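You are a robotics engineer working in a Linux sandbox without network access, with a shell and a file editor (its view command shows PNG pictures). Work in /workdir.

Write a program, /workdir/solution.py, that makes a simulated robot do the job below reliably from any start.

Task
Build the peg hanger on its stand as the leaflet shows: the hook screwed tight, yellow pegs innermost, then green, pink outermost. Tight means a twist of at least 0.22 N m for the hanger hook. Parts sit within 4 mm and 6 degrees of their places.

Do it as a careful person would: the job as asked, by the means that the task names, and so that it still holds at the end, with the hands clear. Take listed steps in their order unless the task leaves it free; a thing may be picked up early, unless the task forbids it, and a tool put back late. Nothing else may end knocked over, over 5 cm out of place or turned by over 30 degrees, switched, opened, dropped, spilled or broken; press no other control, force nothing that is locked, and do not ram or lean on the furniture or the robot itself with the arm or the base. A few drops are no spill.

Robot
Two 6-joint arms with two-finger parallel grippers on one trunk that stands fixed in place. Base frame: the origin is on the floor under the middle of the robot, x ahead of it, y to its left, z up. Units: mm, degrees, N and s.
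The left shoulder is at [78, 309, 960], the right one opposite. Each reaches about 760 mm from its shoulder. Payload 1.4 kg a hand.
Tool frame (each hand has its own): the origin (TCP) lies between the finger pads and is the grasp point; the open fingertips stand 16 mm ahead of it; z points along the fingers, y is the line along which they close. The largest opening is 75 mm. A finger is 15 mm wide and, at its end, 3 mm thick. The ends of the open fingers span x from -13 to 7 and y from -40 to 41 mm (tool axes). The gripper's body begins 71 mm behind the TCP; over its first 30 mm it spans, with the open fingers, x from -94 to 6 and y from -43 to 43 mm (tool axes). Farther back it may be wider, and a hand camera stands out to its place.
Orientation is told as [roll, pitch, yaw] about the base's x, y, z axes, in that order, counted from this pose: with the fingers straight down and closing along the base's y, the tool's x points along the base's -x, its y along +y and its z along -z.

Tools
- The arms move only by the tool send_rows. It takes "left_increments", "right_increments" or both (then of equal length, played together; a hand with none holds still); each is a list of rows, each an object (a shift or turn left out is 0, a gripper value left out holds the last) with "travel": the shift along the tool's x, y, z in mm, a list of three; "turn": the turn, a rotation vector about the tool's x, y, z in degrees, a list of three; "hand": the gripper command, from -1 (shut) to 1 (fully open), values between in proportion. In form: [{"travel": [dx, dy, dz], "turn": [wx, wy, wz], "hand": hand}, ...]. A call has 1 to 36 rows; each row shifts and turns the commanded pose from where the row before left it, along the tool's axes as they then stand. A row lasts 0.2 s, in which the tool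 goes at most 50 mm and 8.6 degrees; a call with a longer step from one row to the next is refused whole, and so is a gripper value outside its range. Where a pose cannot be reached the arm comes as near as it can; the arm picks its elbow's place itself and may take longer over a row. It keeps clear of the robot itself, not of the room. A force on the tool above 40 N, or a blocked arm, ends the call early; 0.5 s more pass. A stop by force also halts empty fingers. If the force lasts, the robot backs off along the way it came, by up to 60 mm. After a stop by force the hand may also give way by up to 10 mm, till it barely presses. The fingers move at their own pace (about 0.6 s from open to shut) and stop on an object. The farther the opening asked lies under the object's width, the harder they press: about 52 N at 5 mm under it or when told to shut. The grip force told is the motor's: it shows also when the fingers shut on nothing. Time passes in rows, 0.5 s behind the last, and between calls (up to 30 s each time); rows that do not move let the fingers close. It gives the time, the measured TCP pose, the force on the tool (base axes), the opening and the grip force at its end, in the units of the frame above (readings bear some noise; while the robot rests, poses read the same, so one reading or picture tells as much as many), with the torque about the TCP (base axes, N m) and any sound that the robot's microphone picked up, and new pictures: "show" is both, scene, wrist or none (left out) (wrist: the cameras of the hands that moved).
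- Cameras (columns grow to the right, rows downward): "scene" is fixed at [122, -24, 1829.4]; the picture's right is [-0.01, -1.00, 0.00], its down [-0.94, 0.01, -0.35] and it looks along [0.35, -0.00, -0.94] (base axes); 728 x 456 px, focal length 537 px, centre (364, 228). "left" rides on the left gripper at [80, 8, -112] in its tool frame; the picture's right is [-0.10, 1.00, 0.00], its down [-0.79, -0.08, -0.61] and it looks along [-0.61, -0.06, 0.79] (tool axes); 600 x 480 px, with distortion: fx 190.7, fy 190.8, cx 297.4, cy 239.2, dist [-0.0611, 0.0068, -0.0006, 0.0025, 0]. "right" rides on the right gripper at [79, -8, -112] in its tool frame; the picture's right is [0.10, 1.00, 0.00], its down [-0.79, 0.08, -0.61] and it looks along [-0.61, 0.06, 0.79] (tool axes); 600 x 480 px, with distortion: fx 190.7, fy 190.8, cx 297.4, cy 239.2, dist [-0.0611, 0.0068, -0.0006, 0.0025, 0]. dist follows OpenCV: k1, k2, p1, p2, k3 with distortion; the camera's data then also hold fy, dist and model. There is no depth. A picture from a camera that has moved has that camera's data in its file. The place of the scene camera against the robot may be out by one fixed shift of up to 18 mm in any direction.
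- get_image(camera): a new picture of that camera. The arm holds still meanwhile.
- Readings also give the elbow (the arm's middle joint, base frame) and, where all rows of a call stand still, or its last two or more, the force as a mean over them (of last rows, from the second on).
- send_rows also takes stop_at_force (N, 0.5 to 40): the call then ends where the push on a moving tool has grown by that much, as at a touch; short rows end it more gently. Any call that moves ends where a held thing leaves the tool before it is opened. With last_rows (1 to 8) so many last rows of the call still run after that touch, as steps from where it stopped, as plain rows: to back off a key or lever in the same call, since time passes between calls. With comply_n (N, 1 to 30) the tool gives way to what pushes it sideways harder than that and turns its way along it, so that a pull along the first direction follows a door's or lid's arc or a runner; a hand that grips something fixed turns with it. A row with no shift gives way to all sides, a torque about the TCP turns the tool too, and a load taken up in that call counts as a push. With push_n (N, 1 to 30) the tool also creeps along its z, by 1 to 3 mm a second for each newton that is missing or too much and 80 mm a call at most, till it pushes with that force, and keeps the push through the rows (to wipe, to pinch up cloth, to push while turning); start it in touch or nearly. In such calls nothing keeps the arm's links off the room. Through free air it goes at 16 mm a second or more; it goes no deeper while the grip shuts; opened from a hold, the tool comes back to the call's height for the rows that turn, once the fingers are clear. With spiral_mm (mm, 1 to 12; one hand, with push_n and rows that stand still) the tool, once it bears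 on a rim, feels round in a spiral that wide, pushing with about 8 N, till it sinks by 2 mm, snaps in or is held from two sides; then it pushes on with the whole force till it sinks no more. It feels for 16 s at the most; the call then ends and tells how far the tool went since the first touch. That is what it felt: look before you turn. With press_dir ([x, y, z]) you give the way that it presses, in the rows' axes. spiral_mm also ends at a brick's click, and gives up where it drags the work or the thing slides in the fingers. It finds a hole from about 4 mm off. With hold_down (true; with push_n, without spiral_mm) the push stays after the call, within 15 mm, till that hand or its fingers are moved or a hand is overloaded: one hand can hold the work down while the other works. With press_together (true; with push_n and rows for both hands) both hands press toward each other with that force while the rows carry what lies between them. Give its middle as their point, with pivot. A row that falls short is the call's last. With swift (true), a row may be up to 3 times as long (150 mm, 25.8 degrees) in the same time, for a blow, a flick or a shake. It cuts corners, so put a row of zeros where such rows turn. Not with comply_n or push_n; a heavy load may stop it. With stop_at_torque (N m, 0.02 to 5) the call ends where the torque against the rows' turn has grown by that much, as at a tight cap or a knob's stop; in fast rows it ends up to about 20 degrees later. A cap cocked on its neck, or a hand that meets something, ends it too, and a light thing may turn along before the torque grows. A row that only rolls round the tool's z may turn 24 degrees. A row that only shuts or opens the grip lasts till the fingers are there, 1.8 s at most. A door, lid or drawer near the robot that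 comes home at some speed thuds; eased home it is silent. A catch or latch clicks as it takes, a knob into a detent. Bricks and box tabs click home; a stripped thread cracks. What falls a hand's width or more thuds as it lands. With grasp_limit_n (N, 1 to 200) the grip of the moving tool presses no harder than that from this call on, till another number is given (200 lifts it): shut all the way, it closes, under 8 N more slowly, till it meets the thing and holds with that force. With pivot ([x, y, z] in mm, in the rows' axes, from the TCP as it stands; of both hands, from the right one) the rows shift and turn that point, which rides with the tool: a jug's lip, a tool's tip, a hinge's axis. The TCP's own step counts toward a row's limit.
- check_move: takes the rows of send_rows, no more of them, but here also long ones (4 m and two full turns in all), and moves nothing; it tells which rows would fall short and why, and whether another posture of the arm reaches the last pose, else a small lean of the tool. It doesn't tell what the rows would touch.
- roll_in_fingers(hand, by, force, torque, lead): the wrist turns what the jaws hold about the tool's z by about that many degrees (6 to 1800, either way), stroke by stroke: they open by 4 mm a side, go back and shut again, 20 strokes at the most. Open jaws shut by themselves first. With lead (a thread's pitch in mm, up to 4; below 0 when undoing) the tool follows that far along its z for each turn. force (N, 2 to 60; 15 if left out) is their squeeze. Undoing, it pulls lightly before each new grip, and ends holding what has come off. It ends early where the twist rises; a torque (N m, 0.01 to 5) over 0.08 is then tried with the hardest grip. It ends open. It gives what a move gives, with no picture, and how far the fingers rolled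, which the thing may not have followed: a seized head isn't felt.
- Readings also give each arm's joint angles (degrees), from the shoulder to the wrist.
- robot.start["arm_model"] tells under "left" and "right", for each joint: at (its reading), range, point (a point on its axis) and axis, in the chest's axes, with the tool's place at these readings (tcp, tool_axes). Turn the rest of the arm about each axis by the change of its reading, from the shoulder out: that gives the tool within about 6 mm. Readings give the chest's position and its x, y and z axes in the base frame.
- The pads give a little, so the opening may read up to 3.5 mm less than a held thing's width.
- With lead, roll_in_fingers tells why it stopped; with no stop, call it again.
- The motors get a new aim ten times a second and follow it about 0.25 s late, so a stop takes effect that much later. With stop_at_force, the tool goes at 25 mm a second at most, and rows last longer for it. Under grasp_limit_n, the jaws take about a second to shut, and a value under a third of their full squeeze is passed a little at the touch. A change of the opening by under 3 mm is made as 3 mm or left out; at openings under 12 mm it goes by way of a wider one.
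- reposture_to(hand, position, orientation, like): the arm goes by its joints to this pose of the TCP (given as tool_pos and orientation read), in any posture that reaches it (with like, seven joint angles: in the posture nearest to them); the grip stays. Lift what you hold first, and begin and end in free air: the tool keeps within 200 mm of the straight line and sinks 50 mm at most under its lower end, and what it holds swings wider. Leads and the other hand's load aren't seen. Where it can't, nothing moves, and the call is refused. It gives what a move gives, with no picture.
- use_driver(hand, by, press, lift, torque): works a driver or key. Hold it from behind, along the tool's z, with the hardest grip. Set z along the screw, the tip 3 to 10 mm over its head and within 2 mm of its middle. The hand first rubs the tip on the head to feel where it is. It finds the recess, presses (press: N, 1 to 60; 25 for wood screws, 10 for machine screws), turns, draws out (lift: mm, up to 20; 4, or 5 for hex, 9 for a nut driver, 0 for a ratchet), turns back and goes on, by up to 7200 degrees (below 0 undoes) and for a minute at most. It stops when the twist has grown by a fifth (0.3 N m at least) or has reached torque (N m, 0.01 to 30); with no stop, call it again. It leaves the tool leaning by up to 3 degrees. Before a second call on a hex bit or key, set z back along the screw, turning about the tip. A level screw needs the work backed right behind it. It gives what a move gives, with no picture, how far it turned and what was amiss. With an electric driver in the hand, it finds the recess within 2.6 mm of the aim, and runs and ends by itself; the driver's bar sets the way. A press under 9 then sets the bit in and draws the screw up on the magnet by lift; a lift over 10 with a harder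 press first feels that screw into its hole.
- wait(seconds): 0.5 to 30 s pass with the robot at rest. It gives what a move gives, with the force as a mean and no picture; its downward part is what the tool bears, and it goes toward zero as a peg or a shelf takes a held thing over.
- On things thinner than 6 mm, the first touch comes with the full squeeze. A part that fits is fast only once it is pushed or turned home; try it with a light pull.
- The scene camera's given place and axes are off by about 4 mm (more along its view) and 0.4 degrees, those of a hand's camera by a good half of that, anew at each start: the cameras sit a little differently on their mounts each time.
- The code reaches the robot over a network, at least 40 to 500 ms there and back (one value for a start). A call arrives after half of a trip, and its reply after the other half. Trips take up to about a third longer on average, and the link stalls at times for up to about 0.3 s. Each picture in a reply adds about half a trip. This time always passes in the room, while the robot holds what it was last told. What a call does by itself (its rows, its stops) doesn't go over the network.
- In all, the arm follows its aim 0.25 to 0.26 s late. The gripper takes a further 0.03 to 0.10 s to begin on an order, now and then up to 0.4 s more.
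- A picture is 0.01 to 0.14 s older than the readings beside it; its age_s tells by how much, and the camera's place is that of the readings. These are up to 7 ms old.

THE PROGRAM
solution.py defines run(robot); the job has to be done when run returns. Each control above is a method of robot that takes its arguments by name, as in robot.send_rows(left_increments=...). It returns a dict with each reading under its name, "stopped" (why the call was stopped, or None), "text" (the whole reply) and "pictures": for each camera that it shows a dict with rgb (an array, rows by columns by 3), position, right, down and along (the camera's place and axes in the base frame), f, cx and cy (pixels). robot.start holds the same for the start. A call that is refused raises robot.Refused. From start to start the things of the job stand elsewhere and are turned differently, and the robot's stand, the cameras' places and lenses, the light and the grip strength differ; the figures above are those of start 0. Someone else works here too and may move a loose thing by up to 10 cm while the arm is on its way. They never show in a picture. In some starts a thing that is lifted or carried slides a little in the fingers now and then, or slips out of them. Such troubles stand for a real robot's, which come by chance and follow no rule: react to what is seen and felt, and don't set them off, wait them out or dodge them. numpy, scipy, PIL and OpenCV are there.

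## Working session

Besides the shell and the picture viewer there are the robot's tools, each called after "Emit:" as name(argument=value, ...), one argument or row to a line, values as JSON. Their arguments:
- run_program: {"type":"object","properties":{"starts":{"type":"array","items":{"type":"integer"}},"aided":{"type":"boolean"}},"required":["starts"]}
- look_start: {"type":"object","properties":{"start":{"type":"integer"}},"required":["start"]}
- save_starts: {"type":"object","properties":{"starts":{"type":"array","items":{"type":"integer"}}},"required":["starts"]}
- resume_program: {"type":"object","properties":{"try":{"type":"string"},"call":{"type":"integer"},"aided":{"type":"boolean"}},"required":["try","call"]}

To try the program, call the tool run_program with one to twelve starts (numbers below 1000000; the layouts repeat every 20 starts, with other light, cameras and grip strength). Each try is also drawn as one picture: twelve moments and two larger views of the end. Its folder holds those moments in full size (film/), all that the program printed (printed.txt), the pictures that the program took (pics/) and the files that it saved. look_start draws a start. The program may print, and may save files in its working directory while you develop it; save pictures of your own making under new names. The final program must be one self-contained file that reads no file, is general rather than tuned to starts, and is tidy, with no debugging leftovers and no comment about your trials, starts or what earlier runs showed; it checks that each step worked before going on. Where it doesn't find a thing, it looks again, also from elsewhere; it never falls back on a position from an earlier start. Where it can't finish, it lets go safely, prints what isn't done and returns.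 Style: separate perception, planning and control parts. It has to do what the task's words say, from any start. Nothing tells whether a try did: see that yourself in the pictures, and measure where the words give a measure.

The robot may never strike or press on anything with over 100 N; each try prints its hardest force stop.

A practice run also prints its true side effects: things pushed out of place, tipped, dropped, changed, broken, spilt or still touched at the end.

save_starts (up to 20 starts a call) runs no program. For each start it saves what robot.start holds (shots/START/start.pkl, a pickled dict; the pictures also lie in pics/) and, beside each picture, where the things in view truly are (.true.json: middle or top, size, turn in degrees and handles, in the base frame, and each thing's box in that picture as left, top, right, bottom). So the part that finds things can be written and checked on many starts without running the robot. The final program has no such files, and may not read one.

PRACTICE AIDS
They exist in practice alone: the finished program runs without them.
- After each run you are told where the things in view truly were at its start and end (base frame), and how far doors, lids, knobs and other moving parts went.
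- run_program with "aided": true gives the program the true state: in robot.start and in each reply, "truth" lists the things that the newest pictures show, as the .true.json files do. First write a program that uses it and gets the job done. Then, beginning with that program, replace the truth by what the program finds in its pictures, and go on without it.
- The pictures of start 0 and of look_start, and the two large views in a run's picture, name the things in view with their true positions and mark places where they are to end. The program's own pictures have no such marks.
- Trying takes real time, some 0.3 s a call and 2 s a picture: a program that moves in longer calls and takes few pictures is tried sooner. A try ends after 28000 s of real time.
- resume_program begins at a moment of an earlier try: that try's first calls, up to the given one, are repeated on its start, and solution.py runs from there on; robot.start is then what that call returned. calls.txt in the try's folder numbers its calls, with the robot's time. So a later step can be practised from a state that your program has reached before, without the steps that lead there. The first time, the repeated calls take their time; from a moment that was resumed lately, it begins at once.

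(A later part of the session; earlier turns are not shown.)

```bash
cd /workdir && cp solution_051.py solution.py && sed -n 290,370p src/g_job.py
```

```text
            self.straighten(self.hands[carry.limb.side], carry.thing, ring)
            self.let_go(carry, ring)

    def straighten(self, hand, peg, ring):
        """With a peg in its ring for a handle, turns the hanger to the middle of its play on the stand.

        With an outer peg it does so by sight, and first pulls a crooked arm into line against the end of that play.
        """
        world, arm, outer = self.world, ring.base, ring in self.outer_rings
        for attempt in range(10 if outer else 1):
            world.jostle(self.hub, (0, 0, 0, 0, 0, 2))
            world.jostle(arm, (0, 0, 0, 0, 0, 0.7), TONGUE * X)
            LOG("tie", world.misfit(peg, ring)[0])
            world.tie(peg, ring, 3)
            if outer:
                self.check_grip(hand, peg, ring, PIVOT)
            askew = self.askew()
            own, rest = askew.pop(arm), np.median(list(askew.values()))
            angle, side = -(own + rest) / 2, np.sign(rest - own)
            if outer and attempt < 5 and abs(rest - own) > 0.7 * ASKEW:
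                angle = side * max(HUB_PLAY, side * rest) - own
            LOG("askew", own, rest, angle, between(hand.tool(), hand.limb.chain(hand.target)[0])[:3])
            if abs(angle) < (0.3 if outer else 0.6) * ASKEW:
                return
            spot, centre = world.pose(peg), world.pose(self.hub)[:3, 3]
            before, shift = hand.tool(), between(spot, swung(spot, centre, np.clip(angle, -4, 4)))[:3]
            hand.glide(shifted(hand.limb.chain(hand.target)[0], shift), 2, calming=6)
            world.swing(self.hub, angle * np.clip(between(before, hand.tool())[:3] @ shift / (shift @ shift), 0, 1))

    # ---- Looking

    def search(self, view, fallen=False):
        """Hunts a picture for all things whose place is unknown: where they belong or, if asked, lying anyhow."""
        world = self.world
        for thing in (self.leaflet, self.rack, self.stand):
            world.discover(view, [thing], thing.part.rests)
        for thing in (self.hub, self.hook):
            world.discover(view, [thing], [at()])
        if self.surveyed:
            world.discover(view, self.arms, [at(z=ARM_THICK)], support=self.rails)
            for things, seat in [([self.hub], self.tenon), *((self.arms, socket) for socket in self.sockets), ([self.hook], self.stud)]:
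                world.expect(view, things, seat)
        else:
            world.discover(view, self.arms, [at(z=RAIL_TOP + ARM_THICK)])
        world.read_holes(view, self.holes + (sum(self.rings.values(), []) if self.tight else []), self.pegs)
        for things in ([self.hub], self.arms, [self.hook], *self.pegs.values()) if fallen else ():
            for support in [None] + [self.rack] * (self.rack.place is not None):
                world.discover(view, things, things[0].part.rests, PROPPED, support)

    def scene(self):
        return self.world.view("scene", self.robot.get_image(camera="scene")["pictures"]["scene"])

    def overview(self):
        for hand in self.hands.values():
            self.park(hand)
        return self.scene()

    def visits(self, lookouts, origin=(0, 0, 0)):
        """Brings each hand in turn to each of these places."""
        for side, sign in (("right", -1), ("left", 1)):
            hand = self.hands[side]
            for x, y, z, heading, tilt in lookouts:
                self.go(hand, lookout(hand.limb, np.add(origin, (x, sign * y, z)), sign * heading, tilt), FULL_OPENING)
                yield hand

    def tour(self, lookouts):
        """Hand pictures from these places; known things are measured in them, or forgotten if they are not there."""
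        world = self.world
        for hand in self.visits(lookouts):
            view = hand.view()
            for thing in sorted(world.known(self.rails), key=lambda thing: (thing is not self.stand, thing.part is PEG)):
                if thing.place is not None and norm(world.pose(thing)[:3, 3] - view.told[:3, 3]) < 480 + thing.part.body.radius:
                    if world.measure(view, thing, None if thing.seat in self.holes else KNOCK) is False:
                        if thing.loose and not thing.seat:
                            world.forget(thing)
            yield view

    def survey(self):
        world = self.world
        self.search(self.scene())
        for hand in self.hands.values():
```

```bash
cd /workdir && cat src/f_control.py src/b_parts.py
```

```text
# ======================================================================================
# Control
# ======================================================================================

class Setback(Exception):
    """A step did not work; the job looks again and tries anew."""


class Resistance(Setback):
    """A turn has met with the torque at which it was to stop."""


class Ruin(Setback):
    """Something has gone wrong that the job cannot mend."""


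class Hand:
    """Drives one soft arm.  Its joints stick, so fine moves carry a small tremor that dies away."""
    STIFFNESS = np.array([80, 80, 80, 10, 10, 10]) * RAD
    FRICTION = np.array([0.25, 0.2, 0.25, 0.42, 0.55, 0.38])
    FRICTION_PER_LOAD = np.array([0, 0.09, 0.06, 0.25, 0.2, 0])
    TREMOR_SIGNS = np.array([1, 1, -1, -1, -1, 1])

    def __init__(self, robot, world, side):
        self.robot, self.world, self.side = robot, world, side
        self.limb = world.limbs[side]
        self.linkage = self.limb.linkage
        self.aim, self.target = told_pose(robot.start, side), self.limb.joints
        self.reply, self.refuge, self.misses, self.adrift = robot.start, None, np.zeros((0, 6)), True

    def take(self, reply):
        """Notes the readings.  A stop is a setback, unless the arm was only held up when it had arrived."""
        self.reply = reply
        NOTE(self, reply)
        for side, limb in self.world.limbs.items():
            limb.note(limb.linkage.backward(told_pose(reply, side)))
            limb.opening = reply[side + "_gripper_width"]
        if reply["stopped"]:
            self.aim, self.adrift = told_pose(reply, self.side), True
            if "blocked" not in reply["stopped"] or np.abs(self.limb.joints - self.target).max() > 1.5:
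                self.target = self.limb.joints
                raise (Resistance if "torque grew" in reply["stopped"] else Setback)(reply["stopped"])
        if "out of reach" in reply["text"]:
            self.anchor()
            raise Setback("the arm fell short")

    def anchor(self):
        """Makes the robot's commanded pose known: the rows only add to it, and a stop sets it adrift.

        Close to its own body the robot may refuse this; it is then done before the next sweep.
        """
        self.aim, self.target, self.adrift = told_pose(self.reply, self.side), self.limb.joints, False
        try:
            self.take(self.robot.reposture_to(hand=self.side, position=self.reply[self.side + "_tool_pos"],
                                              orientation=self.reply[self.side + "_orientation"],
                                              like=self.reply[self.side + "_joint angles"]))
        except self.robot.Refused:
            self.adrift = True

    def send(self, path, opening=None, **options):
        """Commands these joint angles, one after the other."""
        rows = []
        for joints in path:
            limits = self.linkage.limits
            goal = self.linkage.forward(np.clip(joints, limits[:, 0] + (1, 1, -3, 1, 1, 1), limits[:, 1] - 1))
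            goal = shifted(goal, self.trim(goal[:3, 3]))
            start, twist = self.aim, between(self.aim, goal)
            count = int(max(norm(twist[:3]) / 48, norm(twist[3:]) / 8.3)) + 1
            for share in np.arange(1, count + 1) / count:
                ahead = nudge(start, share * twist)
                step = between(np.eye(4), inverse(self.aim) @ ahead)
                rows.append({"travel": step[:3].tolist(), "turn": step[3:].tolist()})
                self.aim = ahead
        if opening is not None:
            rows[0]["hand"] = 2 * opening / FULL_OPENING - 1
        for first in range(0, len(rows), 36):
            self.take(self.robot.send_rows(**{self.side + "_increments": rows[first:first + 36]}, **options))
            if self.reply["stopped"]:
                break

    def trembling(self, path, calming=10, strength=1.6):
        """The path with a tremor on it, which fades while the arm stays at its end."""
        sizes = np.r_[np.full(len(path), strength), np.linspace(strength, 0.55, calming), 0]
        path = list(path) + [path[-1]] * (calming + 1)
        tremor = self.TREMOR_SIGNS * (self.FRICTION + self.FRICTION_PER_LOAD * np.abs(self.limb.gravity(self.target)))
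        return [joints + tremor * size * (-1) ** row for row, (joints, size) in enumerate(zip(path, sizes))]

    def tool(self):
        return self.limb.tool()[0]

    def sweep(self, waypoints, opening=None):
        """A quick move through free air that ends slowly."""
        if self.adrift:
            self.anchor()
        path = spaced(self.linkage, [self.target] + waypoints, 30, 7)
        quick, slow = path[:-1], spaced(self.linkage, ([self.target] + path)[-2:], 6, 2)
        self.target = waypoints[-1]
        self.send(quick + self.trembling(slow, 7), opening)
        miss = self.correct()
        if norm(miss[:3]) > 15 or norm(miss[3:]) > 3:
            self.misses, self.adrift = self.misses[1:], True
            raise Setback("the arm did not get there")

    def correct(self):
        """At rest in free air: gives the twist that is missing to the target, and allows for it from now on."""
        tool = self.linkage.forward(self.limb.joints)
        miss, trim = between(tool, self.linkage.forward(self.target)), self.trim(tool[:3, 3])
        LOG("  miss", self.side, miss, trim, self.target)
        self.misses = np.vstack([np.r_[tool[:3, 3], np.clip(miss[:3] + trim, -8, 8)], self.misses])
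        return miss

    def trim(self, position):
        """The shift of the command that makes up for the misses noted lately near this position."""
        weights = 0.75 ** np.arange(len(self.misses)) * np.exp(-0.5 * (norm(self.misses[:, :3] - position) / 70) ** 2)
        return weights @ self.misses[:, 3:] / (weights.sum() + 0.9)

    def line(self, goal, step, wobble):
        start = self.limb.chain(self.target)[0]
        twist = between(start, goal)
        count = int(1.3 * max(norm(twist[:3]), 2 * norm(twist[3:])) / step) + 1
        tools = [shifted(nudge(start, twist * np.sin(row / count * np.pi / 2)), wobble * np.sqrt(row / count) * rot(50 * row * Z) @ X)
                 for row in range(1, count)]
        return [self.limb.joints_for(tool) for tool in tools + [goal]]

    def glide(self, goal, step=4.0, force=0.0, calming=10, wobble=0.0):
        """A straight move that ends slowly; it may spiral round its line and may end pressing down with a force."""
        path = self.line(goal, step, wobble)
        if self.linkage.room(path[-1]) < min(-1, self.linkage.room(self.target) - 1):
            raise Setback("the arm does not reach that far")
        self.target = path[-1]
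        self.send(self.trembling(path + [self.pressing(self.target, force)] * bool(force), calming))

    def turn(self, centre, angle, force, stop_at_torque=None):
        """Swings the tool round an upright axis while it presses down; with no torque to stop at, it trembles."""
        start, count = self.limb.chain(self.target)[0], int(abs(angle) / 3) + 1
        path = [self.limb.joints_for(swung(start, centre, angle * (row + 1) / count)) for row in range(count)]
        self.target, path = path[-1], [self.pressing(joints, force) for joints in path]
        if stop_at_torque:
            self.send(path, stop_at_torque=stop_at_torque)
        else:
            self.send(self.trembling(path, 7))

    def pressing(self, joints, force):
        """The command, a little past these angles, at which the tool bears down with this force."""
        return joints - self.linkage.jacobian(joints)[2] * force / RAD / 1000 / self.STIFFNESS

    def settle(self, goal, across, upright, point=None, tries=3):
        """Brings the tool, or a point that it carries, to rest at the goal in free air."""
        point = goal[:3, 3] if point is None else point
        for _ in range(tries):
            self.glide(goal, 8)
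            miss = carried(point - goal[:3, 3]) @ self.correct()
            if norm(miss[:2]) < across and abs(miss[2]) < upright:
                return

    def withdraw(self):
        """Goes straight back to where the hand was last in free air."""
        self.glide(self.limb.chain(self.linkage.within(self.refuge, 1))[0], 7, calming=3)
        self.refuge = None

    def relax(self):
        """Takes all load off the arm where it stands."""
        self.target = self.limb.joints
        self.send(self.trembling([self.target], 4, 0.9))

    def fingers(self, opening):
        self.send([self.target] * 5, opening)

    def grasp(self, width):
        """Shuts the fingers and tells whether they hold something so wide."""
        self.fingers(0)
        LOG("shut", self.limb.opening, width)
        return -4 < self.limb.opening - width < 2.5

    def view(self):
        return self.world.view(self.side, self.robot.get_image(camera=self.side)["pictures"][self.side])


def LOG(*arguments):
    pass


def NOTE(*arguments):
    pass


# ======================================================================================
# Shapes of the things and of the robot
# ======================================================================================

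TABLE = 740.0
TABLE_AREA = np.array([[320.0, -560.0], [900.0, 560.0]])
POST_TOP, TENON_TOP = 85.5, 98.4
HUB_TOP, STUD_TOP = 27.7, 51.5
SOCKET = 17.5
ARM_THICK, TONGUE, TONGUE_END = 9.6, -70.5, -29.2
RINGS = (-20.0, 20.0, 60.0)
RAIL_TOP, RACK_TOP = 26.8, 90.0
PEG_HEAD, PEG_HANDLES, PEG_LENGTH = 13.2, 39.5, 92.0
HOOK_EYE, HOOK_HOME, THREAD_PITCH = 52.5, HUB_TOP + ARM_THICK, 2.5
RACK_HOLES = [(x, y) for x in (-50, 0, 50) for y in (-69, -23, 23, 69)]
PEG_COLOURS = ("yellow", "green", "pink")


@dataclass(eq=False)
class Part:
    """A kind of thing: its shape, over how many degrees its heading may differ when it stands right,
    how it may rest (the right way first), and the other poses in which it looks much the same."""
    name: str
    body: Body
    headings: float
    rests: list = field(default_factory=lambda: [np.eye(4)])
    lookalikes: list = ()

    def stances(self, rest, step):
        """The ways in which it may be turned while it rests so."""
        span = self.headings if rest[2, :3] @ self.rests[0][2, :3] > 0.95 else 360
        return [at(yaw=yaw) @ rest for yaw in np.arange(-span / 2, span / 2, step)]


def lying(body, *downs):
    """The poses in which a body lies on the table with about these of its directions downward."""
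    planes = ConvexHull(body.corners).equations
    centre = body.core.mean(0)
    feet = centre - (planes[:, :3] @ centre + planes[:, 3])[:, None] * planes[:, :3]
    stable = planes[(feet @ planes[:, :3].T + planes[:, 3]).max(1) < 0.3]
    faces = [stable[(stable[:, :3] @ down).argmax()] for down in downs]
    return [pose(Rotation.align_vectors(-Z, face[:3])[0].as_matrix(), -face[3] * Z) for face in faces]


TENON = Part("tenon", Body([box(both(7.85), both(7.85), (POST_TOP - 0.5, TENON_TOP))], 1.5).sample(), 90)


def stand_part():
    return Part("stand", Body([Cylinder(49.6, 0, 11.2), Cylinder(16.2, 11, POST_TOP), *TENON.body.solids]).sample(), 90)


def hub_part():
    sockets = [box((SOCKET - 4.15, SOCKET + 4.15), both(6.25), (4, HUB_TOP + 1), at(yaw=yaw))
               for yaw in range(0, 360, 90)]
    body = Body([box(both(26), both(26), (0, HUB_TOP), holes=sockets), Cylinder(4.7, HUB_TOP - 1, STUD_TOP)]).sample()
    return Part("hub", body, 90, lying(body, -Z, X, X + 1.2 * Z))


def arm_part():
    flat = (-ARM_THICK, 0)
    rings = [Cylinder(14.9, *flat, at(x), [Cylinder(9.25, -ARM_THICK - 0.1, 0.1, at(x))]) for x in RINGS]
    necks = [box((x + 11, x + 29), both(6.95), flat) for x in RINGS[:2]]
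    bar = box((-75, RINGS[0] - 10), both(9.85), flat)
    tongue = box((TONGUE - 3.9, TONGUE + 3.9), both(5.9), (TONGUE_END, -1))
    body = Body(rings + necks + [bar, tongue]).sample()
    return Part("arm", body, 360, lying(body, -Z, Y, -Y, Y - 0.45 * Z, -Y - 0.45 * Z, Z), [at(yaw=180), at(2 * RINGS[1], yaw=180)])


def hook_part():
    upright = pose(rot(90 * X), (0, 0, HOOK_EYE))
    mouth = Solid([(x, y, z + HOOK_EYE) for x, z in ((0, 0), (-40, -8), (-40, -40), (0, -40)) for y in both(3.85)])
    eye = Cylinder(22, *both(3.75), upright, [Cylinder(15, *both(3.85), upright), mouth])
    body = Body([Cylinder(26, 0, 4.8), Cylinder(14.2, 4, 20), Cylinder(4.3, 19, 33), eye]).sample()
    return Part("hook", body, 360, lying(body, -Z, Y + 0.3 * Z, 0.3 * Z - Y, X, -X), [at(yaw=180)])


def peg_part():
    profile = ((7.3, -PEG_HANDLES), (5.4, -PEG_HANDLES), (2.2, -62), (-0.1, -66), (-0.1, -68), (5.5, -68))
    handles = [Solid([(x, side * y, z) for x in both(4) for y, z in profile]) for side in (-1, 1)]
    jaws = Solid([(x, y, z) for x in both(4) for half, z in ((5.5, -67.9), (5.5, -80), (2.8, -PEG_LENGTH)) for y in both(half)])
    knob = [Cylinder(11.1, -PEG_HEAD, 0), Cylinder(8.9, -21, -PEG_HEAD + 1), cone((8.8, -20.9), (1.9, -28))]
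    body = Body([*knob, Cylinder(1.9, -52, -22), *handles, jaws]).sample()
    return Part("peg", body, 360, lying(body, X, X + Y, Y, Y - X))


def rack_part():
    legs = [box(both(75), (95.4, 104.6), (0, RACK_TOP), at(yaw=yaw)) for yaw in (0, 180)]
    return Part("rack", Body([box(both(75), both(104.6), (RACK_TOP - 8, RACK_TOP))] + legs, 4).sample(), 180)


def rails_part():
    rails = [box((x - 4.8, x + 4.8), both(100), (0, RAIL_TOP)) for x in (-46, 40)]
    ties = [box((-46, 40), (y - 4, y + 4), (0, 8)) for y in both(96)]
    return Part("rails", Body(rails + ties).sample(), 360)


def leaflet_part():
    return Part("leaflet", Body([box((0, 298), both(210.5), (-2, 0))], 5).sample(), 100, [pose(rot(-56.5 * Y), (0, 0, 3))])


STAND, HUB, ARM, HOOK, PEG = stand_part(), hub_part(), arm_part(), hook_part(), peg_part()
RACK, RAILS, LEAFLET = rack_part(), rails_part(), leaflet_part()

FINGER_TIP = ((6, 16, 3), (-7, 16, 3), (-17, 4, 5), (-35, -18, 9), (5.5, -18, 10), (5.5, 0, 7))
FINGER_ROOT = ((-35, -18, 9), (5.5, -18, 10), (5.5, -62, 25), (-55, -33, 10), (-55, -62, 25))
FINGER_HEEL = ((-55, -33, 10), (-95, -47, 6), (-95, -62, 12), (-55, -62, 25))
# The lines that bound a fingertip as its own hand's camera sees it.
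FINGER_OUTLINE = np.array([[(-8.4, 0.7, 16), (-18.8, 0.7, 4)], [(-18.8, 0.7, 4), (-32.6, 0.7, -18)], [(6, 2.4, 16), (5.5, 5.8, 0)]])


def finger(side):
    """One finger with its pad in the plane y = 0; each corner is x, z and the thickness there."""
    return Body([Solid([(x, side * y, z) for x, z, thick in piece for y in (0, thick)])
                 for piece in (FINGER_TIP, FINGER_ROOT, FINGER_HEEL)])


FINGERS = {side: finger(side) for side in (-1, 1)}
PALM = Body([box((-94, 6), both(43), (-101, -66)), Cylinder(32, -205, -100, at(-44))])
CAMERA_POD = Body([box((74, 102), both(21), (-136, -106)), box((-20, 80), both(12), (-130, -112))])
UPPER_ARM = Body([Cylinder(48, -30, 300)])
WRIST = Body([Cylinder(48, -45, 85)])
TRUNK = Body([box((-100, 150), both(460), (835, 897)), *(Cylinder(60, 890, 1030, at(60, y)) for y in both(305))])


def gripper(opening):
    """The bodies of a gripper, each with its pose in the tool frame."""
    return [(body, at(y=side * opening / 2)) for side, body in FINGERS.items()] + [(PALM, at()), (CAMERA_POD, at())]


def links(points):
    """The bodies of an arm's links, given the points on its joints' axes."""
    return [(body, facing(points[i + 1] - points[i], points[i])) for i, body in ((1, UPPER_ARM), (2, UPPER_ARM), (3, WRIST))]
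```

```bash
cd /workdir && cat src/d_world.py
```

```text
# How far a thing may have shifted: by a knock, by a slip in the fingers, or by a turn between the pads.
KNOCK, SLIP, PIVOT = spread(3.5, 4), (3.5, 1, 3.5, 2.5, 9, 2.5), (0.7, 0.3, 0.7, 1, 8, 1)
# How far a thing may be from resting flat: where it was set out, or where it fell.
FLAT, PROPPED = spread(0.5, 0.3), np.array([0.5, 0.5, 12, 10, 10, 0.3])


class Belief:
    """A Kalman filter over the robot's calibration and the poses of all things."""

    def __init__(self):
        self.mean, self.covariance, self.used = np.zeros(300), np.zeros((300, 300)), 0

    def add(self, sigma, mean=0.0):
        block = slice(self.used, self.used + len(sigma))
        self.used, self.mean[block] = block.stop, mean
        self.loosen(block, sigma)
        return block

    def rows(self, block, matrix):
        """A Jacobian that is this matrix on the block and zero elsewhere."""
        jacobian = np.zeros((len(matrix), len(self.mean)))
        jacobian[:, block] = matrix
        return jacobian

    def spread_of(self, jacobian):
        return jacobian @ self.covariance @ jacobian.T

    def loosen(self, block, sigma):
        self.covariance[block, block] += np.diag(np.square(sigma))

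    def redefine(self, block, jacobian, sigma):
        """Makes the block's error a function of all errors, plus fresh noise."""
        own, cross = self.spread_of(jacobian), jacobian @ self.covariance
        self.covariance[block], self.covariance[:, block] = cross, cross.T
        self.covariance[block, block] = own
        self.loosen(block, sigma)

    def update(self, jacobian, surprise, noise):
        cross = self.covariance @ jacobian.T
        gain = cross @ np.linalg.inv(jacobian @ cross + noise)
        self.mean += gain @ surprise
        self.covariance -= gain @ cross.T
        self.covariance = (self.covariance + self.covariance.T) / 2


def told_pose(readings, side):
    rotation = Rotation.from_euler("xyz", readings[side + "_orientation"], degrees=True).as_matrix()
    return pose(rotation @ np.diag([-1.0, 1, -1]), readings[side + "_tool_pos"])


class Limb:
    """Where one arm truly is, given what its motors read.

    The joints' zero errors mainly turn the tool: for a hand that reaches down, a shift makes up for the rest.
    """
    REACHING_DOWN = np.array([0.0, 45, 85, 50, 90, 0])
    PLAY = np.array([0.14, 0.09, 0.06, 0.12, 0.16, 0.12])
    MASSES = np.array([1.2, 1.0, 0.5, 0.8])
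    CARRIED_BY = np.triu(np.ones((4, 4)))[[0, 0, 1, 2, 3, 3]]

    def __init__(self, side, start, belief):
        self.side, self.belief = side, belief
        self.linkage = Linkage(start["arm_model"][side], np.array(start["chest position"]))
        self.mount = inverse(told_pose(start, side)) @ camera_pose(start["pictures"][side])
        self.offsets, self.shift = belief.add([1.5, 1.2, 1.2, 4, 2, 4]), belief.add(np.zeros(3))
        belief.redefine(self.shift, belief.rows(self.offsets, -self.linkage.jacobian(self.REACHING_DOWN)[:3]), [4] * 3)
        self.sag = belief.add([0, 0.05, 0.08, 0.25, 0.5, 0.8], [0, 0.02, 0.06, 0.28, 0.68, 1.5])
        self.footing = belief.add([1.5, 1.5, 1.5, 0.6, 0.8, 0])
        self.mount_error = belief.add(MOUNT_DOUBT)
        self.play = belief.add(self.PLAY)
        self.joints, self.opening = self.linkage.backward(told_pose(start, side)), 75.0
        self.snags = collections.deque(maxlen=8)

    def note(self, joints):
        """Takes new motor angles; the play in the joints is then another."""
        travel = np.abs(joints - self.joints).max()
        if travel > 0.12:
            self.belief.mean[self.play] *= 0.4
            self.belief.redefine(self.play, self.belief.rows(self.play, 0.4 * np.eye(6)), 0.92 * self.PLAY)
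            self.belief.loosen(self.offsets, [0.004 * np.sqrt(travel)] * 6)
        self.joints = joints

    def gravity(self, joints):
        """The torque of the arm's own weight about each joint, N m."""
        tool, points, axes = self.linkage.chain(joints)
        centres = np.array([points[1:3].mean(0), points[2:4].mean(0), points[4], apply(tool, np.array([-35, 0, -90]))])
        moments = np.cross(centres[None] - points[:, None], -0.0098 * Z) @ axes[..., None]
        return (moments[..., 0] * self.MASSES * self.CARRIED_BY).sum(1)

    def shifting(self, joints):
        """The changes of the angles that shift the tool by a millimetre along each axis."""
        return np.linalg.solve(self.linkage.jacobian(self.linkage.within(joints, 2)), np.eye(6, 3))

    def bend(self, joints):
        """By how much the links stand off the motors' angles."""
        mean = self.belief.mean
        return mean[self.offsets] + mean[self.sag] * self.gravity(joints) + self.shifting(joints) @ mean[self.shift]

    def base(self):
        foot = pose(position=self.linkage.base)
        return nudge(foot, self.belief.mean[self.footing]) @ inverse(foot)

    def chain(self, joints):
        tool, points, _ = self.linkage.chain(joints + self.bend(joints))
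        base = self.base()
        return base @ tool, apply(base, points)

    def tool(self):
        """The tool's pose now and its Jacobian on the belief."""
        angles = self.joints + self.bend(self.joints) + self.belief.mean[self.play]
        tool, slopes, rows = self.base() @ self.linkage.forward(angles), self.linkage.jacobian(angles), self.belief.rows
        return tool, (rows(self.offsets, slopes) + rows(self.play, slopes)
                      + rows(self.sag, slopes * self.gravity(self.joints))
                      + rows(self.shift, slopes @ self.shifting(self.joints))
                      + rows(self.footing, carried(tool[:3, 3] - self.linkage.base)))

    def attached(self, place, block):
        """Pose and Jacobian of something fixed to the tool, whose own error is in this block."""
        tool, jacobian = self.tool()
        place = tool @ nudge(place, self.belief.mean[block])
        return place, carried(place[:3, 3] - tool[:3, 3]) @ jacobian + self.belief.rows(block, turned(tool))

    def rough_joints(self, tools):
        """About the motor angles for many tool poses; the elbow is told as straight as it may have to be."""
        tools = inverse(self.base()) @ tools
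        elbow = self.linkage.backward(tools)[..., 2]
        tools[..., :3, 3] -= self.belief.mean[self.shift]
        joints = self.linkage.backward(tools) - self.belief.mean[self.offsets]
        joints[..., 2] = np.minimum(elbow, joints[..., 2] - 0.7 * (elbow - joints[..., 2]))
        return joints

    def joints_for(self, tool):
        """The motor angles that truly put the tool there."""
        angles = joints = self.linkage.backward(inverse(self.base()) @ tool)
        for share in (0.7, 0.8, 1, 1, 1):
            joints = joints + share * (angles - self.bend(joints) - joints)
        return joints

    def bodies(self, joints=None, opening=None):
        tool, points = self.chain(self.joints if joints is None else joints)
        hand = gripper(self.opening if opening is None else opening)
        return [(body, tool @ place) for body, place in hand] + links(points)


@dataclass(eq=False)
class Thing:
    """One real thing; its place is in its holder's tool frame while it is held.  Home: seen to be right in its seat."""
    part: Part
    colour: str
    block: slice
    place: np.ndarray = None
    holder: Limb = None
    seat: "Seat" = None
    home: bool = False
    loose: bool = True

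    def __str__(self):
        return f"{self.colour} {self.part.name}"


@dataclass(eq=False)
class Seat:
    """A place for a part on another thing: its poses there, how deep it goes in, its leading point,
    how far aside it may seem when it is in, and how far it has to be screwed on before it stays."""
    base: Thing
    poses: list
    depth: float
    tip: np.ndarray
    doubt: float = 4.0
    screw: float = 0.0


class World:
    """What is known of the robot and the things on the table."""

    def __init__(self, start):
        self.belief = Belief()
        self.limbs = {side: Limb(side, start, self.belief) for side in ("left", "right")}
        self.scene_error = self.belief.add(spread(11, 0.4))
        self.things, self.table_colours = [], {}

    def new(self, part, colour, loose=True):
        self.things.append(Thing(part, colour, self.belief.add(np.zeros(6)), loose=loose))
        return self.things[-1]

    def known(self, *left_out):
        return [thing for thing in self.things if thing.place is not None and thing not in left_out]

    def locate(self, thing):
        if thing.holder:
            return thing.holder.attached(thing.place, thing.block)
        return nudge(thing.place, self.belief.mean[thing.block]), self.belief.rows(thing.block, np.eye(6))

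    def pose(self, thing):
        return self.locate(thing)[0] if thing.holder else nudge(thing.place, self.belief.mean[thing.block])

    def pinched(self, thing):
        """A thing's pose once the fingers shut on it from above: they set a leaning arm up on its edge."""
        place = self.pose(thing)
        if thing.part is not ARM or thing.holder or abs(place[2, 1]) < 0.75:
            return place
        x, y, middle = unit(place[:3, 0] * (1, 1, 0)), np.sign(place[2, 1]) * Z, -ARM_THICK / 2 * Z
        return pose(np.c_[x, y, np.cross(x, y)], apply(place, middle)) @ at(*-middle)

    def grip(self, thing):
        """A held thing's pose in the tool frame."""
        return nudge(thing.place, self.belief.mean[thing.block])

    def put(self, thing, place, sigma, like=None, holder=None):
        """Sets a thing's pose, as uncertain as the given (pose, Jacobian) that it hangs on, and sigma more."""
        jacobian = np.zeros((6, len(self.belief.mean)))
        if like:
            jacobian = carried(place[:3, 3] - like[0][:3, 3]) @ like[1]
        if holder:
            tool, of_tool = holder.tool()
            jacobian = turned(tool).T @ (jacobian - carried(place[:3, 3] - tool[:3, 3]) @ of_tool)
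            place = inverse(tool) @ place
        thing.place, thing.holder, thing.seat, thing.home, self.belief.mean[thing.block] = place, holder, None, False, 0
        self.belief.redefine(thing.block, jacobian, sigma)

    def held_by(self, limb):
        return next((thing for thing in self.things if thing.holder is limb), None)

    def view(self, camera, picture):
        view = View(camera, picture, self.table_colours.get(camera))
        self.table_colours.setdefault(camera, view.table)
        if camera in self.limbs:
            limb = self.limbs[camera]
            limb.note(limb.linkage.backward(view.told @ inverse(limb.mount)))
        return view

    def camera(self, view):
        if view.camera in self.limbs:
            limb = self.limbs[view.camera]
            return limb.attached(limb.mount, limb.mount_error)
        return nudge(view.told, self.belief.mean[self.scene_error]), self.belief.rows(self.scene_error, np.eye(6))

    def calibrate(self, view):
        """Takes in where a hand's camera sees its own fingertips."""
        limb = self.limbs[view.camera]
        twist, slopes = sight_fingers(view, limb.mount, limb.opening), carried(-limb.mount[:3, 3])[:3]
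        if twist is not None:
            surprise = slopes @ (twist - self.belief.mean[limb.mount_error])
            self.belief.update(self.belief.rows(limb.mount_error, slopes), surprise, 0.7 ** 2 * np.eye(3))

    def matcher(self, view, thing):
        view.pose = self.camera(view)[0]
        screens = [(other.part.body, self.pose(other), -0.15) for other in self.known(thing)]
        for side, limb in self.limbs.items():
            bodies = limb.bodies()
            screens += [(*body, 1.5) for body in bodies[:3]] if side == view.camera else [(*body, 6) for body in bodies]
        alike = [(other.part.body, self.pose(other), 2) for other in self.known(thing) if other.colour == thing.colour]
        return Matcher(view, thing.part, thing.colour, screens, alike)

    def relation(self, view, thing):
        """A thing's pose, and the Jacobian of its twist as the camera would see it."""
        (place, of_thing), (camera, of_camera) = self.locate(thing), self.camera(view)
        return place, of_thing - carried(place[:3, 3] - camera[:3, 3]) @ of_camera

    def mishap(self, thing, sigma):
        """The covariance of a shift of a thing at rest or, along the tool's axes, of a held one between the pads."""
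        if not thing.holder:
            return np.diag(np.square(sigma))
        tool = thing.holder.tool()[0]
        root = carried(self.pose(thing)[:3, 3] - apply(tool, 10 * Z)) @ turned(tool) * sigma
        return root @ root.T

    def measure(self, view, thing, shift=None):
        """Updates the belief by the thing's look in a picture.  True: seen; False: not there; None: no telling.

        With a shift that it may have had, the thing is sought that far; else it counts only where it was expected.
        """
        place, jacobian = self.relation(view, thing)
        expected, matcher = self.belief.spread_of(jacobian), self.matcher(view, thing)
        if not view.shows(apply(place, thing.part.body.core)).any():
            return None
        fit = matcher.fit(place, 2 * expected + np.diag(spread(0.5, 0.5) ** 2))
        for reach, doubtful in ((0.3, 0.75), (1, 0.68), (1, 0.6), (4, GOOD_FIT)) if shift is not None else ():
            if fit and fit.quality < doubtful:
                fit = matcher.better(fit, matcher.fit(place, 2 * expected + reach * self.mishap(thing, shift)), 0.02 + 0.03 * reach)
        if shift is not None and fit and not (thing.holder or thing.seat):
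            fit = matcher.unmistaken(fit)
        TRACE(view, thing, fit, place, expected)
        if fit is None or fit.quality < (0.8 if thing.holder else 0.9 if matcher.pale and fit.evidence > 150 else 1) * GOOD_FIT:
            missing = fit and fit.seen > 0.45 and (fit.quality < 0.35 or not thing.seat)
            return False if missing and shift is not None else None
        return self.absorb(view, thing, fit, shift)

    def absorb(self, view, thing, fit, shift=KNOCK):
        """Takes in a fit; one far off what was expected means that the thing, or else the hand, has shifted."""
        place, jacobian = self.relation(view, thing)
        moved = between(place, fit.pose)
        surprise = moved + fit.pull
        if surprise @ np.linalg.solve(self.belief.spread_of(jacobian) + fit.covariance, surprise) > (18 if shift is None else 25):
            if shift is None or thing.home and fit.evidence < 60:
                return None
            if thing.holder:
                axes = turned(thing.holder.tool()[0])
                self.belief.covariance[thing.block, thing.block] += axes.T @ self.mishap(thing, shift) @ axes
            elif norm(moved[3:]) > 90:
                self.put(thing, fit.pose, spread(10, 5))
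                return self.absorb(view, thing, fit)
            elif thing.loose:
                self.jostle(thing, spread(norm(moved[:3]) + 0.5, norm(moved[3:]) + 0.5))
                if thing.seat and thing.seat.base.seat:
                    self.jostle(thing.seat.base, spread(0.3, 2))
            if view.camera in self.limbs and not (thing.holder or view.placed):
                self.belief.loosen(self.limbs[view.camera].play, 3 * Limb.PLAY)
        self.belief.update(jacobian, surprise, fit.covariance)
        view.placed |= not thing.holder
        return True

    def discover(self, view, things, rests, slack=FLAT, support=None):
        """Hunts a picture for things of one kind that have no known place, on the table or on top of another thing."""
        missing, area = [thing for thing in things if thing.place is None], TABLE_AREA
        if not missing:
            return
        if support:
            corners = apply(self.pose(support), support.part.body.corners)
            area = np.array([corners.min(0), corners.max(0)])[:, :2]
            rests = [shifted(rest, (corners[:, 2].max() - TABLE) * Z) for rest in rests]
        part, colour = missing[0].part, missing[0].colour
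        claimed = [(other.part.body, self.pose(other), 8 if other.part is LEAFLET else 4) for other in self.known()
                   if other.colour == colour or other.part is LEAFLET]
        for fit in self.matcher(view, missing[0]).hunt(rests, 0.7 * slack, claimed, area, 6 + 3 * len(missing)):
            place = laid(rests, fit.pose, view.pose[:3, 3])
            shown = fit.quality > GOOD_FIT + 0.05 and fit.seen > (0.25 if part is LEAFLET else 0.5)
            if missing and shown and self.vacant(part, place):
                thing = missing.pop(0)
                self.put(thing, place, RESTING * spread(30, 30) + slack)
                self.absorb(view, thing, fit)

    def square_up(self, view, stand):
        """Finds how the stand's tenon is turned, which only a close picture tells."""
        (place, jacobian), matcher = self.locate(stand), Matcher(view, TENON, stand.colour, [])
        view.pose, jacobian[5] = self.camera(view)[0], 0
        place = max((place @ at(yaw=yaw) for yaw in range(-45, 45, 2)), key=matcher.contrast)
        self.put(stand, place, (0, 0, 0, 0, 0, 4), (place, jacobian))

    def misfit(self, thing, seat):
        """How far the thing is from its place at the seat's mouth, and the Jacobian of that."""
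        (place, of_thing), (base, of_base) = self.locate(thing), self.locate(seat.base)
        point, home = (apply(frame, seat.tip + seat.depth * Z) for frame in (place, base @ seat.poses[0]))
        return point - home, (carried(point - place[:3, 3]) @ of_thing - carried(home - base[:3, 3]) @ of_base)[:3]

    def judge(self, thing):
        """Notes whether a thing sits in its seat, straight and all the way down."""
        miss = self.misfit(thing, thing.seat)[0]
        tilt = lean(inverse(self.pose(thing.seat.base)) @ self.pose(thing))
        thing.home = norm(miss[:2]) < thing.seat.doubt and miss[2] < 4.5 and tilt < 8
        LOG("JUDGE", thing, miss, tilt, thing.home)
        if thing.home:
            self.tie(thing, thing.seat, 1.2)

    def tie(self, thing, seat, lift):
        """Takes in that a thing is in this seat, if perhaps so far up in it: each of the two then tells of the other."""
        miss, jacobian = self.misfit(thing, seat)
        self.belief.update(jacobian, -miss, np.diag([0.6, 0.6, lift]) ** 2)

    def align(self, thing, place, sigma):
        """Takes in that a thing is turned about as in this pose."""
        now, jacobian = self.locate(thing)
        self.belief.update(jacobian[5:], [yaw_of(place @ inverse(now))], sigma ** 2)

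    def occupant(self, seat):
        return next((thing for thing in self.things if thing.seat is seat), None)

    def filled(self, seat):
        return any(thing.seat is seat and thing.home for thing in self.things)

    def stack(self, thing):
        """A thing and all that sits on it."""
        return [thing] + [rider for other in self.things if other.seat and other.seat.base is thing for rider in self.stack(other)]

    def forget(self, thing):
        for rider in self.stack(thing):
            rider.place = rider.seat = rider.holder = None

    def expect(self, view, things, seat, in_sight=0.4):
        """Looks whether one of these things whose place is unknown is in this seat, if so much of it would show."""
        thing = next((thing for thing in things if thing.place is None), None)
        if thing is None or seat.base.place is None or self.occupant(seat):
            return
        for local in seat.poses[::3]:
            self.put(thing, self.pose(seat.base) @ local, (1.2, 1.2, 0.6, 1.5, 1.5, 3), self.locate(seat.base))
            if self.matcher(view, thing).features(self.pose(thing)).seen > in_sight and self.measure(view, thing):
                thing.seat = seat
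                return self.judge(thing)
            self.forget(thing)

    def read_holes(self, view, seats, pegs):
        """Looks which of the pegs, listed by colour, is in each of these seats."""
        for seat in (seat for seat in seats if seat.base.place is not None):
            view.pose = self.camera(view)[0]
            head = view.cells(apply(self.pose(seat.base) @ seat.poses[0], PEG.body.core * (1, 1, 0)))
            colour = max(PEG_COLOURS, key=lambda name: view.colours[name][head].mean())
            if view.colours[colour][head].mean() > 0.4:
                self.expect(view, pegs[colour], seat, 0)

    def jostle(self, thing, sigma, pivot=np.zeros(3)):
        """Notes that a thing may have shifted, with all that sits on it, about this point of it."""
        pivot = apply(self.pose(thing), pivot)
        slopes = sum(self.belief.rows(rider.block, carried(self.pose(rider)[:3, 3] - pivot).T) for rider in self.stack(thing))
        self.belief.covariance += slopes.T @ np.diag(np.square(sigma)) @ slopes

    def swing(self, thing, angle):
        """Notes that a thing was turned about its upright axis, with all that sits on it."""
        centre = self.pose(thing)[:3, 3]
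        for rider in self.stack(thing):
            self.belief.mean[rider.block] += between(self.pose(rider), swung(self.pose(rider), centre, angle))
        self.jostle(thing, (0, 0, 0, 0, 0, 0.4 * angle))

    def vacant(self, part, place):
        core = apply(place, part.body.core)
        return all((other.part.body.distance(apply(inverse(self.pose(other)), core)) < 0).mean() < 0.2
                   for other in self.known())


def laid(rests, place, eye):
    """The nearest way of resting on the table, slid along the line of sight."""
    rest = max(rests, key=lambda rest: rest[2, :3] @ place[2, :3])
    ray = place[:3, 3] - eye
    spot = place[:3, 3] + ray * (TABLE + rest[2, 3] - place[2, 3]) / ray[2]
    return pose(rot(yaw_of(place @ inverse(rest)) * Z) @ rest[:3, :3], spot)


def TRACE(*arguments):
    pass
```

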